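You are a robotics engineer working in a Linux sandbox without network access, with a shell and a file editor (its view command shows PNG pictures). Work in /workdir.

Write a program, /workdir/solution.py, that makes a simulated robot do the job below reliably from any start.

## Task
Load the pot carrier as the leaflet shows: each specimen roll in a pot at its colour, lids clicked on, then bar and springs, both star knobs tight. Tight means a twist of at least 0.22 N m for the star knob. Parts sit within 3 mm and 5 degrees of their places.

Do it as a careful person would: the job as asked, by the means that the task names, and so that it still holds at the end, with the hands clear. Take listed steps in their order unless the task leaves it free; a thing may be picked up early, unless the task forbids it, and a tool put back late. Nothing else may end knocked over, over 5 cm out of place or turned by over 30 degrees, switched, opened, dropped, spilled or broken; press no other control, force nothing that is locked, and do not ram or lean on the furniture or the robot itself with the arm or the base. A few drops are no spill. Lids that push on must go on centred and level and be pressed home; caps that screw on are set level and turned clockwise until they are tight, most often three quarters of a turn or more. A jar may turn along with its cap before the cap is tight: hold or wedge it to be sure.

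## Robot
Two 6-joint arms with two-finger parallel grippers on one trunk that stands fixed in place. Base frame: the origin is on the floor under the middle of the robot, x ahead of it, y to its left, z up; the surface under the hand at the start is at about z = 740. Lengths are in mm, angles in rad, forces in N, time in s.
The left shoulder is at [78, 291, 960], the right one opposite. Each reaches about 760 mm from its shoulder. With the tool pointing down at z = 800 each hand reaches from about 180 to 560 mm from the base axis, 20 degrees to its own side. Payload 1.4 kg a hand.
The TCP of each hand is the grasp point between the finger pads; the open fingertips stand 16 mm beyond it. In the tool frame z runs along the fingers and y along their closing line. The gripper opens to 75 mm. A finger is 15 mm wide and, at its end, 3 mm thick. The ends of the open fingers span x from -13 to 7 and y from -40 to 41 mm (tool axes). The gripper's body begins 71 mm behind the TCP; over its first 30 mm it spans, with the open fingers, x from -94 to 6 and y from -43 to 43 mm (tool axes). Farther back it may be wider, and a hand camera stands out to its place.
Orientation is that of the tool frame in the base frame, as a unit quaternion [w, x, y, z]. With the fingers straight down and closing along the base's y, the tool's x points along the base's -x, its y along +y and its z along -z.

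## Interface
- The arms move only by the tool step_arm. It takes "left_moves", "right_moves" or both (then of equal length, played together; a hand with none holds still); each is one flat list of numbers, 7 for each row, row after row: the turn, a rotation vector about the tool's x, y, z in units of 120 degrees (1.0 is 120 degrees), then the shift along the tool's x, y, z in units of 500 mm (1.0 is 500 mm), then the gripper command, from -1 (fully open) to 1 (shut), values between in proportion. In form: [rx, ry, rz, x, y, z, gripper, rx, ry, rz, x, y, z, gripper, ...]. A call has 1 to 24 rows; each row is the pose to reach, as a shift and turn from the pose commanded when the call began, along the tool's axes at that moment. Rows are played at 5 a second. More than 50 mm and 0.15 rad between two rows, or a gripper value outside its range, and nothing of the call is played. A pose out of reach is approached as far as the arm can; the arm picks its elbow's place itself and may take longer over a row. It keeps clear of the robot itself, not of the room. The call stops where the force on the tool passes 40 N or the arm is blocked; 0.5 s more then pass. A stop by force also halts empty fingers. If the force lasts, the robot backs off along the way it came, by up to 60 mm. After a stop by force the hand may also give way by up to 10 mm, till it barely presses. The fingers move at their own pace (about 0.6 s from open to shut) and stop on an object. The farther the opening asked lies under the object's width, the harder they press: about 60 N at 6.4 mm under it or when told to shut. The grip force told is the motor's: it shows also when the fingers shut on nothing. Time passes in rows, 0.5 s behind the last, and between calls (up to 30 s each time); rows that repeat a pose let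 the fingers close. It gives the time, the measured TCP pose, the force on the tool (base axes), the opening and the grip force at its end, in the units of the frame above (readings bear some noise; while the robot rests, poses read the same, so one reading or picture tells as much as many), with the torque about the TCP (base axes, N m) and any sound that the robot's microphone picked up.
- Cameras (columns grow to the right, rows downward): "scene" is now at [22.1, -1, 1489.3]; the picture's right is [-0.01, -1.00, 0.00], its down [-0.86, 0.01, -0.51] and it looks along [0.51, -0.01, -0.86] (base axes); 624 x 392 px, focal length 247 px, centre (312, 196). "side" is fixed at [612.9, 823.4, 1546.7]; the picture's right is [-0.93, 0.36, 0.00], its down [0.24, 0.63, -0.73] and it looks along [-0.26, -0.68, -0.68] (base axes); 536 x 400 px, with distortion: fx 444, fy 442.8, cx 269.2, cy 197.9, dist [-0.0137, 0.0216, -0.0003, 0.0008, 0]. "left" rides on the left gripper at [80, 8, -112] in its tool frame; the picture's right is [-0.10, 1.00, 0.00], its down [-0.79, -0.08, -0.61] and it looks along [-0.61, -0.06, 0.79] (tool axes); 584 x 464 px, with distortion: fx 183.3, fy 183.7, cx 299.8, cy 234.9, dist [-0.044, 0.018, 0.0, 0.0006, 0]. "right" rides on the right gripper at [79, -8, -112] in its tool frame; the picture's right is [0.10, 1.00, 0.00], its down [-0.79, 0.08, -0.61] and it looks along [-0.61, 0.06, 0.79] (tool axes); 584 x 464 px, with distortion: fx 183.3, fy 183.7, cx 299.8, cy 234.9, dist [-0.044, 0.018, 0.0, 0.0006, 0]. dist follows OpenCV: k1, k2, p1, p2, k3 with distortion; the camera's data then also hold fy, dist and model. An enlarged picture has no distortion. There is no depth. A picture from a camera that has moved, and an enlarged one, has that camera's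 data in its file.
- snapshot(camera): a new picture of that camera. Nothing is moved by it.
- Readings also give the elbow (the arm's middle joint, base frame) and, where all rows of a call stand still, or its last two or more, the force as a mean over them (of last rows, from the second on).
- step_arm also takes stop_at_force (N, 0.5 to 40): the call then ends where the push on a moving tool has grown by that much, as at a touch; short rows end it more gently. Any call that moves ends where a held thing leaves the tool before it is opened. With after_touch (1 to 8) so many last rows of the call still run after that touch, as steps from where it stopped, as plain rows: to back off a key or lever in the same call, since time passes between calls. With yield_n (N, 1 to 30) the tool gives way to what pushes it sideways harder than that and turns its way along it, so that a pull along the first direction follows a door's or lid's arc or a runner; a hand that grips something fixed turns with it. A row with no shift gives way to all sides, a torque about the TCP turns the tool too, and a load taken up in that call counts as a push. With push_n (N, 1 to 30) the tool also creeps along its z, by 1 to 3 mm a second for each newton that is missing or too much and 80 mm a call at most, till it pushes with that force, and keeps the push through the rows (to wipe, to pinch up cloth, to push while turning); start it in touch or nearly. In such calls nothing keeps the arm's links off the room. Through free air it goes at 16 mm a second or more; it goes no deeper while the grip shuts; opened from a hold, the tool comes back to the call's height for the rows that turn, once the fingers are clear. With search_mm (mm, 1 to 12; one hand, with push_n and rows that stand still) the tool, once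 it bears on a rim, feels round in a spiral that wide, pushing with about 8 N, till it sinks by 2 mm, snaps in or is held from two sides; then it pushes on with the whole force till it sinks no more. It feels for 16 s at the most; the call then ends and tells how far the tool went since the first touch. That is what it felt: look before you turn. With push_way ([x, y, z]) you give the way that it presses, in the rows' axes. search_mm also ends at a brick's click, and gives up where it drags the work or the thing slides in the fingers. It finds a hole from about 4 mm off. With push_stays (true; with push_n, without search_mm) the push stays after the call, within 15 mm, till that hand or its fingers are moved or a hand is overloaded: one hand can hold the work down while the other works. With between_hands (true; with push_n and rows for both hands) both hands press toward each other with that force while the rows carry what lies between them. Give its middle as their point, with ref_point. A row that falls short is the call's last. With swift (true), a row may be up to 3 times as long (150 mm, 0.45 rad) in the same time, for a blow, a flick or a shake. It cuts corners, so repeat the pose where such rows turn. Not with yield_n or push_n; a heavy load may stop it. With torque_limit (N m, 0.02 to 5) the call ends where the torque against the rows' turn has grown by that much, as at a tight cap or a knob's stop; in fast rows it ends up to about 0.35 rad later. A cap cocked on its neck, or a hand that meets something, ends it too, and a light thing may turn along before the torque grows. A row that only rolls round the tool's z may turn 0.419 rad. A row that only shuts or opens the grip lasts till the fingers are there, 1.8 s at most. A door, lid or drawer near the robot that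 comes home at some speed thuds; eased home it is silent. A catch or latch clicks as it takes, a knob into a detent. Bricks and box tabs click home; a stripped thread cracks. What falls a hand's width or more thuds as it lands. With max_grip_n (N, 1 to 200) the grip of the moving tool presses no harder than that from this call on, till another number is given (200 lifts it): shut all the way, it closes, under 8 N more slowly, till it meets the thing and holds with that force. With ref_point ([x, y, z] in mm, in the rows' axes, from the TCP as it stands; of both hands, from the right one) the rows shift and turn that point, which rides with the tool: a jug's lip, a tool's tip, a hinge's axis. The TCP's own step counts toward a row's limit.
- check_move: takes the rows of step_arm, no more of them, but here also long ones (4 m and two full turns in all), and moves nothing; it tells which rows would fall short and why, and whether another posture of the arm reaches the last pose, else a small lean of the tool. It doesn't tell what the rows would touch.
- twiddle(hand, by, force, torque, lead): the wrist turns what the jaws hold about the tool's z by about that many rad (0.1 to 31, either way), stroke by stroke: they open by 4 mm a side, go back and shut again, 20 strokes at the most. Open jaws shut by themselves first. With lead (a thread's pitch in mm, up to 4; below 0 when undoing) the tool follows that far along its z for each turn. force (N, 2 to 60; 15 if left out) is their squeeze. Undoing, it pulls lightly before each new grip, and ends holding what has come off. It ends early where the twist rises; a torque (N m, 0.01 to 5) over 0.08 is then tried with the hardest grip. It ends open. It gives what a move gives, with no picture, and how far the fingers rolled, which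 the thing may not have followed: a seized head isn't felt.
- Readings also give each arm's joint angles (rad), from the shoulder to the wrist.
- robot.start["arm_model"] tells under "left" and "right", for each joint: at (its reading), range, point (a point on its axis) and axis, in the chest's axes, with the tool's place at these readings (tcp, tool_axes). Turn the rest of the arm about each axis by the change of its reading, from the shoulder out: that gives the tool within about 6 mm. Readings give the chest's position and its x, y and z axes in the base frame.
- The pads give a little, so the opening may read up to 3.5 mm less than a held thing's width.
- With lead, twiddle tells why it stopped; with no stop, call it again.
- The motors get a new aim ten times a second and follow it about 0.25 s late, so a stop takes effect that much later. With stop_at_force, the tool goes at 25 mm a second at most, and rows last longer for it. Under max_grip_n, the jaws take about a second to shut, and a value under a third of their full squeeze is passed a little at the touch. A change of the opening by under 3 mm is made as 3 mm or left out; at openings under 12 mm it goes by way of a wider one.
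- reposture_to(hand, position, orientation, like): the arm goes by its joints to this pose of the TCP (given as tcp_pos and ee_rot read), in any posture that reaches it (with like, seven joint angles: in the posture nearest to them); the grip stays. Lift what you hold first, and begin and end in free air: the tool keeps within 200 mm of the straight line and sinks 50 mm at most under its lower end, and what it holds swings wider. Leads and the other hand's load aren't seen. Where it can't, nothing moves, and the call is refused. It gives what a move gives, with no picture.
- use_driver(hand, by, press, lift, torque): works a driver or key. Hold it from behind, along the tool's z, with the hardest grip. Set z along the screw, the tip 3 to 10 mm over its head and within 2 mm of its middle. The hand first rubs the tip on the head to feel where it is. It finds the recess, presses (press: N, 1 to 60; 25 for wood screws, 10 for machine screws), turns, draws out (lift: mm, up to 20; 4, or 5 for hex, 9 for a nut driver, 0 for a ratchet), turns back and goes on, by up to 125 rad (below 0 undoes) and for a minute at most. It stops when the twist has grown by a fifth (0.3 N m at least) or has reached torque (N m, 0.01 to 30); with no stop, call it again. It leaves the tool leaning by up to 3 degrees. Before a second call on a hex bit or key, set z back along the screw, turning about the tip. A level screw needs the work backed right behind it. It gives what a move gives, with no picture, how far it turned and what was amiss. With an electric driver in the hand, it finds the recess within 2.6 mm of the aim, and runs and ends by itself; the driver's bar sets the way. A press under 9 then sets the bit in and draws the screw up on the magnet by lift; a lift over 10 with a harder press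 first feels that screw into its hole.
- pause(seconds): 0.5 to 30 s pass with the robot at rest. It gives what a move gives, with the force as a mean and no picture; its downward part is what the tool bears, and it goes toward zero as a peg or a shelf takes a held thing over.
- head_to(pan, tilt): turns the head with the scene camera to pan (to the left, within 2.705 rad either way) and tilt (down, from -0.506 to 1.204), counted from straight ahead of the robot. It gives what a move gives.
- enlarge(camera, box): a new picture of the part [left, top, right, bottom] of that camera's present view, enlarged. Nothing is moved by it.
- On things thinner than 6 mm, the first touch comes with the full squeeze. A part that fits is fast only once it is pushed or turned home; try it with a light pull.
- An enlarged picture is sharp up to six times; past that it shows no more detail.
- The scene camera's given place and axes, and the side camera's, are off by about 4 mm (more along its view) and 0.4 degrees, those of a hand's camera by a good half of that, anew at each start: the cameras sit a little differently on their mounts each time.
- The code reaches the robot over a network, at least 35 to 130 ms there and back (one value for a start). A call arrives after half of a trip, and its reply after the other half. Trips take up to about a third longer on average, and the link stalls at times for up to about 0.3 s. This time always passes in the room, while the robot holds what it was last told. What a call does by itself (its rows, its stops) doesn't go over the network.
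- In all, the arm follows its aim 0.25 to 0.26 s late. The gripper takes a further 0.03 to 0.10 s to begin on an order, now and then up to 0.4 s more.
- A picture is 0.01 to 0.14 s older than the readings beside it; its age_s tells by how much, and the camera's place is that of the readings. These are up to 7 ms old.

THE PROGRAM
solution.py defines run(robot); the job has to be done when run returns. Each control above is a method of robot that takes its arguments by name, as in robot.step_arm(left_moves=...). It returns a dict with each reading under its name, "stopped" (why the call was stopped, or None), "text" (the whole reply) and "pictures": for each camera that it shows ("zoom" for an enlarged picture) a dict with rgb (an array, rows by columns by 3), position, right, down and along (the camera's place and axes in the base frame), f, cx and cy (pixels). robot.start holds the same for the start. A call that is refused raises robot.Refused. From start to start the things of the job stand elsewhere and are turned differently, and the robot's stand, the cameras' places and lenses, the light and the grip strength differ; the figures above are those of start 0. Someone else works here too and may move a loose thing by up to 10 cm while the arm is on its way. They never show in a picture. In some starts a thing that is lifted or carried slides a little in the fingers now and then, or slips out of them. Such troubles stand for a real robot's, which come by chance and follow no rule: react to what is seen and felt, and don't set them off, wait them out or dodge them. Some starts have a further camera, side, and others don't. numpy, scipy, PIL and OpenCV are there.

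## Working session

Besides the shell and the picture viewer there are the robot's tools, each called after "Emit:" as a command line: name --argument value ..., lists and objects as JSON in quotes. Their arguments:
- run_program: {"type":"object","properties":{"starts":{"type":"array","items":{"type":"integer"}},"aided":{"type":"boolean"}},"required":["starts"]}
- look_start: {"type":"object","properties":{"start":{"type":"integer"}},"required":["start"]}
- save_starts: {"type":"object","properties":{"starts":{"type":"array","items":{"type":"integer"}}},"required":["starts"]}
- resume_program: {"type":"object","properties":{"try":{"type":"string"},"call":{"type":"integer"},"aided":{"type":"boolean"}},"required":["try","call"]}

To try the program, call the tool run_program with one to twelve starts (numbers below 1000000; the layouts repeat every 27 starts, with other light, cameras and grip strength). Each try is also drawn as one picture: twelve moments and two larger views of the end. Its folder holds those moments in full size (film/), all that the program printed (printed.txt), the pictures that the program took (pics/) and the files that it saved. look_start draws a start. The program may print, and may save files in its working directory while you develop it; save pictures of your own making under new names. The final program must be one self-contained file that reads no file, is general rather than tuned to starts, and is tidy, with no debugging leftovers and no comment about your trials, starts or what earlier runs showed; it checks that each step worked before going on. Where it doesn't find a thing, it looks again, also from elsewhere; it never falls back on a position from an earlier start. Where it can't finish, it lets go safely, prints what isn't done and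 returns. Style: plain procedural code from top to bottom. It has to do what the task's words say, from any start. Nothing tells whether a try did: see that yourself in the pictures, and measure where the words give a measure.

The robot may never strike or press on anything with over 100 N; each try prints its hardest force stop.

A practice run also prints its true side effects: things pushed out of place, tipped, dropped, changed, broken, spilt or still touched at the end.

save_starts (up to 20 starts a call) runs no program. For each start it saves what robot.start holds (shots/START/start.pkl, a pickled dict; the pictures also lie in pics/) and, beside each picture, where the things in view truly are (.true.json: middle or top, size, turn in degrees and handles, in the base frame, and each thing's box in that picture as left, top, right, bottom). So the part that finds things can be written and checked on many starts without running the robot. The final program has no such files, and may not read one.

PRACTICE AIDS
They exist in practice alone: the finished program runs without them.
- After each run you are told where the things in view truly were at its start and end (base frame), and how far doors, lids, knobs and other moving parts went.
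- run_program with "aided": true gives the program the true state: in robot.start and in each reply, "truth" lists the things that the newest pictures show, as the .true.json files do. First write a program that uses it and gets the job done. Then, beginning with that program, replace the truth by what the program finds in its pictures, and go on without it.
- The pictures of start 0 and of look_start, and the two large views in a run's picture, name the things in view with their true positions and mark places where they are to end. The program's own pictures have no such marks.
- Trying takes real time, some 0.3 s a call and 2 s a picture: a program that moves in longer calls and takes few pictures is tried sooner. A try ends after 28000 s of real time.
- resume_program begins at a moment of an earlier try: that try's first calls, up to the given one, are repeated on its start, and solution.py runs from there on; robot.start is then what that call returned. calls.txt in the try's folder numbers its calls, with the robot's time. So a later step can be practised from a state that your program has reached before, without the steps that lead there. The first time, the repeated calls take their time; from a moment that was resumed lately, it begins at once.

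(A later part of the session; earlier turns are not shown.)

```bash
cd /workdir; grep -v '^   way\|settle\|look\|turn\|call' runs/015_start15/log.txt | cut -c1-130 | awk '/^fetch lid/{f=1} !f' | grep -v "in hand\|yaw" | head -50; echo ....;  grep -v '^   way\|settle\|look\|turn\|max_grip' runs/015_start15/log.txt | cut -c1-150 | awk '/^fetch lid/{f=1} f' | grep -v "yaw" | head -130
```

```text
fetch pot 4 [306.23 376.36] 0.45 left 25 -24 None
  calibrated left [-2.12 -1.27  0.23 -3.31  1.74  1.5 ] [ 1.03 -1.87  4.81 -0.01 -0.   -0.  ]
   mass 0.143
   peck 0 18.0 [ 1.07  0.96 14.67]
   peck 1 18.0 [-0.45  1.22  8.91]
   down [0.02 1.52 0.58]
placed pot 4 True True [-0.57 -0.05  0.    0.    0.    0.  ]
fetch pot 1 [426.24 280.82] 0.16 left 15 12 None
   mass 0.147
   peck 0 18.0 [-0.68 -0.47 11.39]
   down [-1.24  1.24  0.71]
placed pot 1 True True [-0.82 -0.52  0.   -0.    0.    0.  ]
fetch pot 2 [538.32 456.13] 0.21 left 15 0 None
   mass 0.152
   peck 0 18.0 [ 0.05  0.47 10.42]
   down [-0.75  1.43  0.77]
placed pot 2 True True [-0.62 -0.38  0.    0.    0.    0.  ]
fetch pot 3 [534.51 202.9 ] 1.05 left 15 -72 None
   mass 0.182
   peck 0 18.0 [-0.52  0.55 10.08]
   down [-0.68  1.45  0.44]
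placed pot 3 True True [-0.94 -0.47  0.    0.    0.    0.  ]
fetch red roll [275.5  299.05] 0.6 left 10 -12 None
   mass -0.006
   peck 0 41 [ 0.42 -0.09 33.51]
   down [-0.5  -0.12 -3.3 ]
placed red roll True True
fetch yellow roll [419.82 403.69] 0.55 left 10 0 None
   mass -0.004
   peck 0 41 [ 0.49 -0.6  33.07]
   down [-0.84 -0.2  -4.22]
placed yellow roll True True
fetch green roll [332.24 294.12] 0.61 left 15 0 None
   mass -0.018
   peck 0 41 [-1.31  0.06 32.57]
   down [-3.61  1.17 -4.42]
placed green roll True True
fetch blue roll [285.39 498.02] 0.85 left 25 -24 None
   mass 0.002
   peck 0 41 [ 0.99 -1.32 39.11]
   peck 1 41 [ 0.07  0.03 35.86]
   down [-1.97  3.69 -7.11]
placed blue roll True True
....
fetch lid 2 [ 412.88 -312.17] 0.9 right 35 0 None
  calibrated right [-2.37  0.65 -1.08  1.4   1.07  3.38] [ 2.32  1.47 -2.43  0.   -0.   -0.  ]
   mass -0.07
   in hand [ 0.27 -0.1   0.25] [-0.03 -0.44  0.  ] miss 2.01
   in hand [ 0.32 -0.12  0.2 ] [-0.03 -0.47  0.  ] miss 1.48
   peck 0 7.0 [ 0.35 -0.43 -0.53]
   down [-0.48 -1.02 -1.11]
   push 3 [-0.3, -1.1, 1.9] [-1.18 -0.35 -1.27]
   push 6 [1.2, 1.8, 6.2] [-0.68 -1.05 -2.27]
   push 9 [0.7, 1.4, 9.7] [-1.38 -0.45 -3.47]
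   push 12 [-0.1, 1.2, 11.0] [-0.98 -0.65 -4.37]
   push 15 [-2.7, -2.0, 15.9] [-0.98  0.25 -5.27]
   push 18 [-3.4, -2.8, 17.1] [-1.28 -0.35 -6.37]
   call 426 t 617.3 right 2 {} F [-4.2, -3.2, 20.1] M [-0.03, -0.05, 0.01] w 52.5 31.5 None ['heard: snap']
   push 21 [-4.2, -3.2, 20.1] [-1.68 -0.15 -7.77]
placed lid 2 True True True [ 0.08 -0.87  0.35  0.   -0.01  0.  ]
fetch lid 1 [ 511.69 -308.43] 0.59 right 25 0 None
   mass 0.032
   in hand [ 0.13 -0.02  0.44] [-0.12 -0.43  0.  ] miss 1.15
   peck 0 7.0 [ 0.18  0.18 -0.14]
   down [-0.64  0.89 -0.45]
   push 3 [0.2, -0.1, 3.3] [-0.69  0.15 -1.36]
   push 6 [0.5, 0.1, 4.9] [-1.19 -0.15 -2.36]
   push 9 [1.0, 0.3, 10.3] [-2.19  0.35 -3.06]
   push 12 [-0.8, -0.8, 11.0] [-2.59 -0.85 -4.26]
   call 470 t 671.6 right 2 {} F [0.3, -0.3, 13.9] M [0.04, -0.04, -0.03] w 53.1 26.2 None ['heard: snap']
   push 15 [0.3, -0.3, 13.9] [-1.99 -0.45 -5.86]
placed lid 1 True True True [-0.14 -0.01 -0.46  0.   -0.    0.  ]
fetch lid 4 [ 547.82 -158.32] 0.41 right 15 0 None
   mass 0.015
   in hand [-0.11  0.03 -0.84] [0.03 0.32 0.  ] miss 0.63
   peck 0 7.0 [ 0.67 -1.28  0.69]
   down [ 0.17 -1.49 -0.63]
   push 3 [-0.2, -0.7, 2.8] [ 0.47 -1.33 -1.05]
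   push 6 [0.0, 0.8, 6.5] [ 0.17 -1.33 -1.95]
   push 9 [-1.6, -2.0, 7.5] [-0.43 -0.83 -2.75]
   push 12 [0.8, 0.7, 11.1] [-0.53 -1.23 -3.15]
   push 15 [-0.2, 0.1, 14.0] [-1.13 -1.63 -4.35]
   push 18 [-0.6, -0.3, 17.4] [-2.33 -1.33 -5.25]
   push 21 [-0.1, 0.8, 20.3] [-2.03 -2.33 -5.85]
   call 522 t 730.5 right 2 {} F [1.0, 0.6, 22.9] M [0.13, -0.02, -0.01] w 52.5 26.4 None ['heard: snap']
   push 24 [1.0, 0.6, 22.9] [-3.53 -3.33 -8.85]
placed lid 4 True True True [-0.24 -0.73 -1.05  0.01 -0.01  0.  ]
fetch lid 3 [ 421.2  -185.27] 1.04 right 5 -96 None
   mass 0.007
   in hand [ 0.05 -0.   -0.38] [0.04 0.08 0.  ] miss 1.07
   peck 0 7.0 [ 0.25 -0.1   0.17]
   down [-0.23 -0.23 -1.72]
   push 3 [1.3, 0.2, 2.1] [-0.27  0.23 -1.98]
   push 6 [0.1, -0.7, 5.0] [-0.37  0.53 -2.48]
   push 9 [1.0, 0.2, 8.9] [-0.67  0.23 -3.18]
   push 12 [0.5, 0.1, 10.1] [-1.17  1.13 -3.78]
   push 15 [0.7, 0.0, 14.1] [-1.37  1.03 -4.38]
   push 18 [-0.3, -0.6, 15.9] [-1.17  1.03 -5.28]
   push 21 [0.5, -0.9, 18.3] [-1.67  1.23 -7.08]
   call 571 t 795.7 right 2 {} F [0.3, 0.7, 20.4] M [0.0, 0.03, -0.01] w 52.8 25.7 None ['heard: snap']
   push 24 [0.3, 0.7, 20.4] [ -1.17   1.23 -10.28]
placed lid 3 True True True [-0.38  0.03 -1.    0.   -0.01  0.  ]
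checkpoint lids 803.4
bar plan 1.5 ('left', array([ 0., 24.,  0.]))
   mass 0.382
   in hand [-0.41  0.01 -0.19] [0.02 0.34 0.04] miss 1.0
   peck 0 45.0 [-0.5   0.16 38.43]
   down [-0.5   0.66 -0.6 ]
placed bar True True [0. 0. 0. 0. 0. 0.]
fetch spring 2 [ 206.13 -170.78] 0.73 left 10 0 None
   mass -0.012
   in hand [-0.31 -0.01 -0.49] [-0.   -0.14  0.  ] miss 1.11
   peck 0 31.0 [-2.34  0.05 27.74]
   in hand [-0.33 -0.02 -0.48] [-0.   -0.14  0.  ] miss 1.85
   in hand [-0.33 -0.02 -0.47] [-0.01 -0.14  0.  ] miss 1.04
   peck 1 31.0 [ 0.85 -1.52 22.73]
   down [ 0.99 -1.6  -2.97]
placed spring 2 True True [-0.17 -0.65  0.06  0.    0.    0.  ]
fetch spring 1 [ 302.02 -398.82] 2.37 right 0 96 None
   mass -0.071
   in hand [ 0.79 -0.08  1.37] [0.02 0.62 0.  ] miss 1.56
   in hand [ 0.76 -0.1   1.45] [0.02 0.69 0.  ] miss 1.51
   in hand [ 0.73 -0.12  1.51] [0.03 0.75 0.  ] miss 2.75
   peck 0 31.0 [-0.69  0.34 23.61]
   down [-0.96  0.29  0.29]
placed spring 1 True True [-0.69  0.   -0.23  0.    0.    0.  ]
checkpoint springs 1025.6
fetch knob 2 [ 310.23 -274.88] 1.33 left 40 24 None
   mass 0.011
   in hand [0.03 0.   0.38] [-0.01 -0.4   0.  ] miss 2.13
   in hand [0.02 0.01 0.56] [-0.02 -0.72  0.  ] miss 0.74
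   knob down 10 [-3.16  0.21  7.45] [ 0.58  0.24 -0.9  -0.1  -0.02 -0.06]
   knob down 8 [-1.49 -0.82  7.18] [ 0.29  0.54 -0.78 -0.12  0.03 -0.09]
   knob down 6 [ 0.35 -0.88  6.06] [ 0.11  0.49 -0.91 -0.12 -0.01 -0.08]
   knob down 4 [ 1.19 -0.42  3.2 ] [-0.49  0.63 -0.09 -0.17  0.01 -0.11]
   knob down 2 [ 1.21 -0.53  3.15] [ 0.15  0.53 -1.12 -0.17  0.02 -0.11]
   knob down 0 [1.65 0.47 3.04] [ 0.86 -0.09 -2.45 -0.1  -0.03 -0.06]
   knob down -2 [1.66 0.36 3.18] [ 1.66 -0.22 -3.73 -0.11 -0.04 -0.06]
   strokes [-97.91 -13.69  70.09] [ inf  inf  inf  inf 1.46 0.9  0.39 0.33 0.27 0.22 0.18 0.13 0.1  0.07 0.04 0.02 0.01 0.   0.   0.   0.01 0.02 0.04 
placed knob 2 False True [-0.11 -0.35 -5.31  0.    0.    0.  ]
fetch knob 1 [ 250.99 -262.96] 0.15 right 10 36 None
   call 1533 t 2128.4 left 14 {} F [1.0, 0.7, 0.7] M [-0.01, 0.05, -0.01] w 49.8 0.1 None ['left hand out of reach, approached as far as the arm can: 
   mass -0.003
   in hand [ 0.2  -0.01  0.22] [0.   0.01 0.  ] miss 0.98
   knob down 10 [-2.01 -1.1   6.73] [0.   0.01 0.58 0.   0.03 0.01]
   knob down 8 [-0.99 -0.43  3.89] [-0.27 -0.11  1.24 -0.03  0.05  0.  ]
   knob down 6 [-0.91 -0.35  3.69] [-0.08 -0.04  0.19 -0.01  0.02  0.  ]
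   knob down 4 [-0.89 -0.48  3.34] [-0.08  0.01 -0.01 -0.04  0.05 -0.  ]
   knob down 2 [-0.85 -0.37  3.13] [ 0.05  0.04 -0.72 -0.03  0.05  0.  ]
   knob down 0 [-0.66 -0.57  3.03] [ 0.21  0.17 -1.69 -0.03  0.02  0.02]
   knob down -2 [-0.77 -0.22  2.9 ] [ 0.34  0.14 -2.23 -0.02  0.04  0.  ]
   strokes [-84.29  23.62 131.71] [1.73 1.56 1.38 1.22 1.05 0.9  0.75 0.61 0.48 0.36 0.25 0.15 0.1  0.07 0.04 0.02 0.01 0.   0.   0.   0.01 0.02 0.04 
placed knob 1 True True [-0.38 -0.66 -4.58  0.    0.    0.  ]
```

```bash
cd /workdir && ls -la . src dev runs && wc -l src/*.py && df -h /workdir | tail -1
```

```text
.:
total 10632
drwxr-xr-x  8 agent agent    4096 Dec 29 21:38 .
drwxr-xr-x 22 root  root     4096 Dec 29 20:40 ..
-rwxr-xr-x  1 agent agent     619 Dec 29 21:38 build.py
drwxr-xr-x  2 agent agent    4096 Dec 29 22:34 dev
-rw-r--r--  1 agent agent     753 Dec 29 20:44 lay.py
-rw-r--r--  1 agent agent 1612131 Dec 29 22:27 m.png
-rw-r--r--  1 agent agent 3855725 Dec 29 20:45 m0.png
-rw-r--r--  1 agent agent 1541803 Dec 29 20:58 m1.png
-rw-r--r--  1 agent agent 3725273 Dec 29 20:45 m2.png
-rwxr-xr-x  1 agent agent     110 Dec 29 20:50 mk.sh
drwxr-xr-x  2 agent agent    4096 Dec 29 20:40 pics
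drwxr-xr-x 21 agent agent    4096 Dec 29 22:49 runs
drwxr-xr-x 29 agent agent    4096 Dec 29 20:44 shots
-rw-r--r--  1 agent agent   86679 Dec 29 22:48 solution.py
drwxr-xr-x  2 agent agent    4096 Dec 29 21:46 src
drwxr-xr-x  3 agent agent    4096 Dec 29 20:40 start0

dev:
total 9348
drwxr-xr-x 2 agent agent    4096 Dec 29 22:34 .
drwxr-xr-x 8 agent agent    4096 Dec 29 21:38 ..
-rw-r--r-- 1 agent agent     415 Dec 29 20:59 ba2.py
-rw-r--r-- 1 agent agent     715 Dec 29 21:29 barr.py
-rw-r--r-- 1 agent agent    1703 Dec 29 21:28 carriers.json
-rw-r--r-- 1 agent agent     961 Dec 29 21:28 cars.py
-rw-r--r-- 1 agent agent     579 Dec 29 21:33 clut.py
-rw-r--r-- 1 agent agent 9135377 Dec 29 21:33 clutter30.pkl
-rw-r--r-- 1 agent agent    2315 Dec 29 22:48 debug.py
-rw-r--r-- 1 agent agent     917 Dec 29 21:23 det.py
-rw-r--r-- 1 agent agent    1198 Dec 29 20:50 exp1.py
-rw-r--r-- 1 agent agent    2867 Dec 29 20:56 exp2.py
-rw-r--r-- 1 agent agent    1215 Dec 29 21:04 exp3.py
-rw-r--r-- 1 agent agent     833 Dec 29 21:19 exp4.py
-rw-r--r-- 1 agent agent    1377 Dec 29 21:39 exp5.py
-rw-r--r-- 1 agent agent    1828 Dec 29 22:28 exp6.py
-rw-r--r-- 1 agent agent    2119 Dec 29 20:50 exp_base.py
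-rw-r--r-- 1 agent agent    2823 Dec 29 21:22 fing.py
-rw-r--r-- 1 agent agent    1917 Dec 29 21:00 fitk.py
-rw-r--r-- 1 agent agent     343 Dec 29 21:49 fv.py
-rw-r--r-- 1 agent agent    1846 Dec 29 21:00 geo0.py
-rw-r--r-- 1 agent agent     567 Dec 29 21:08 geo1.py
-rw-r--r-- 1 agent agent  276687 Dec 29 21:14 geo2.pkl
-rw-r--r-- 1 agent agent    4274 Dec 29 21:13 geo2.py
-rw-r--r-- 1 agent agent     879 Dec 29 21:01 gview.py
-rw-r--r-- 1 agent agent    1120 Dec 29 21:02 gview2.py
-rw-r--r-- 1 agent agent     800 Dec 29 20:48 k0.py
-rw-r--r-- 1 agent agent    2765 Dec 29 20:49 kin.py
-rw-r--r-- 1 agent agent    1640 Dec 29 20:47 lay2.py
-rw-r--r-- 1 agent agent    2627 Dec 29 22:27 lib.py
-rw-r--r-- 1 agent agent     566 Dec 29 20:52 mont.py
-rw-r--r-- 1 agent agent     651 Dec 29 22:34 plan2.py
-rw-r--r-- 1 agent agent    1705 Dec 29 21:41 plantest.py
-rw-r--r-- 1 agent agent    6227 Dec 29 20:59 sfm.py
-rw-r--r-- 1 agent agent     188 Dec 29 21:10 v1.py
-rw-r--r-- 1 agent agent     999 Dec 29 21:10 v2.py
-rw-r--r-- 1 agent agent     388 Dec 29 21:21 v3.py
-rw-r--r-- 1 agent agent     629 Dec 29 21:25 v4.py

runs:
total 104
drwxr-xr-x 21 agent agent  4096 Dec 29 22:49 .
drwxr-xr-x  8 agent agent  4096 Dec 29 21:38 ..
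drwxr-xr-x  3 agent agent  4096 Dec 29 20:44 003_start1
drwxr-xr-x  4 agent agent  4096 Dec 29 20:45 004_start3
drwxr-xr-x  4 agent agent  4096 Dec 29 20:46 005_start3
drwxr-xr-x  4 agent agent  4096 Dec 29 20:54 006_start3
drwxr-xr-x  4 agent agent  4096 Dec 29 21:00 007_start2
drwxr-xr-x  4 agent agent  4096 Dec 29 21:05 008_start30
drwxr-xr-x  4 agent agent  4096 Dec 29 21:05 008_start32
drwxr-xr-x  4 agent agent  4096 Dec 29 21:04 008_start34
drwxr-xr-x  4 agent agent  4096 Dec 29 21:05 008_start38
drwxr-xr-x  4 agent agent  4096 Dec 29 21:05 008_start45
drwxr-xr-x  4 agent agent  4096 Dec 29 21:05 008_start50
drwxr-xr-x  4 agent agent  4096 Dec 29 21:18 009_start2
drwxr-xr-x  4 agent agent  4096 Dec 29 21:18 009_start30
drwxr-xr-x  4 agent agent  4096 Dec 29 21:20 010_start2
drwxr-xr-x  4 agent agent  4096 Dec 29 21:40 011_start4
drwxr-xr-x  4 agent agent  4096 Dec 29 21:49 012_start15
drwxr-xr-x  4 agent agent 12288 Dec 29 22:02 013_start15
drwxr-xr-x  4 agent agent  4096 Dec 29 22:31 014_start3
drwxr-xr-x  4 agent agent 16384 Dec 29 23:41 015_start15

src:
total 112
drwxr-xr-x 2 agent agent  4096 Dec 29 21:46 .
drwxr-xr-x 8 agent agent  4096 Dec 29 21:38 ..
-rw-r--r-- 1 agent agent  4517 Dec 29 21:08 a_geometry.py
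-rw-r--r-- 1 agent agent  4309 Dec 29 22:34 b_models.py
-rw-r--r-- 1 agent agent 20341 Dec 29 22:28 c_estimate.py
-rw-r--r-- 1 agent agent  9952 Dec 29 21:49 d_search.py
-rw-r--r-- 1 agent agent 15140 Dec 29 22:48 e_plan.py
-rw-r--r-- 1 agent agent 10111 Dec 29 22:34 f_motion.py
-rw-r--r-- 1 agent agent  4771 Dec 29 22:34 g_survey.py
-rw-r--r-- 1 agent agent  8986 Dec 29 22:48 h_handle.py
-rw-r--r-- 1 agent agent  6224 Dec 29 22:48 i_job.py
  132 src/a_geometry.py
   91 src/b_models.py
  389 src/c_estimate.py
  176 src/d_search.py
  263 src/e_plan.py
  206 src/f_motion.py
   93 src/g_survey.py
  204 src/h_handle.py
  147 src/i_job.py
 1701 total
/dev/vda        252G  2.8G   79G   4% /
```

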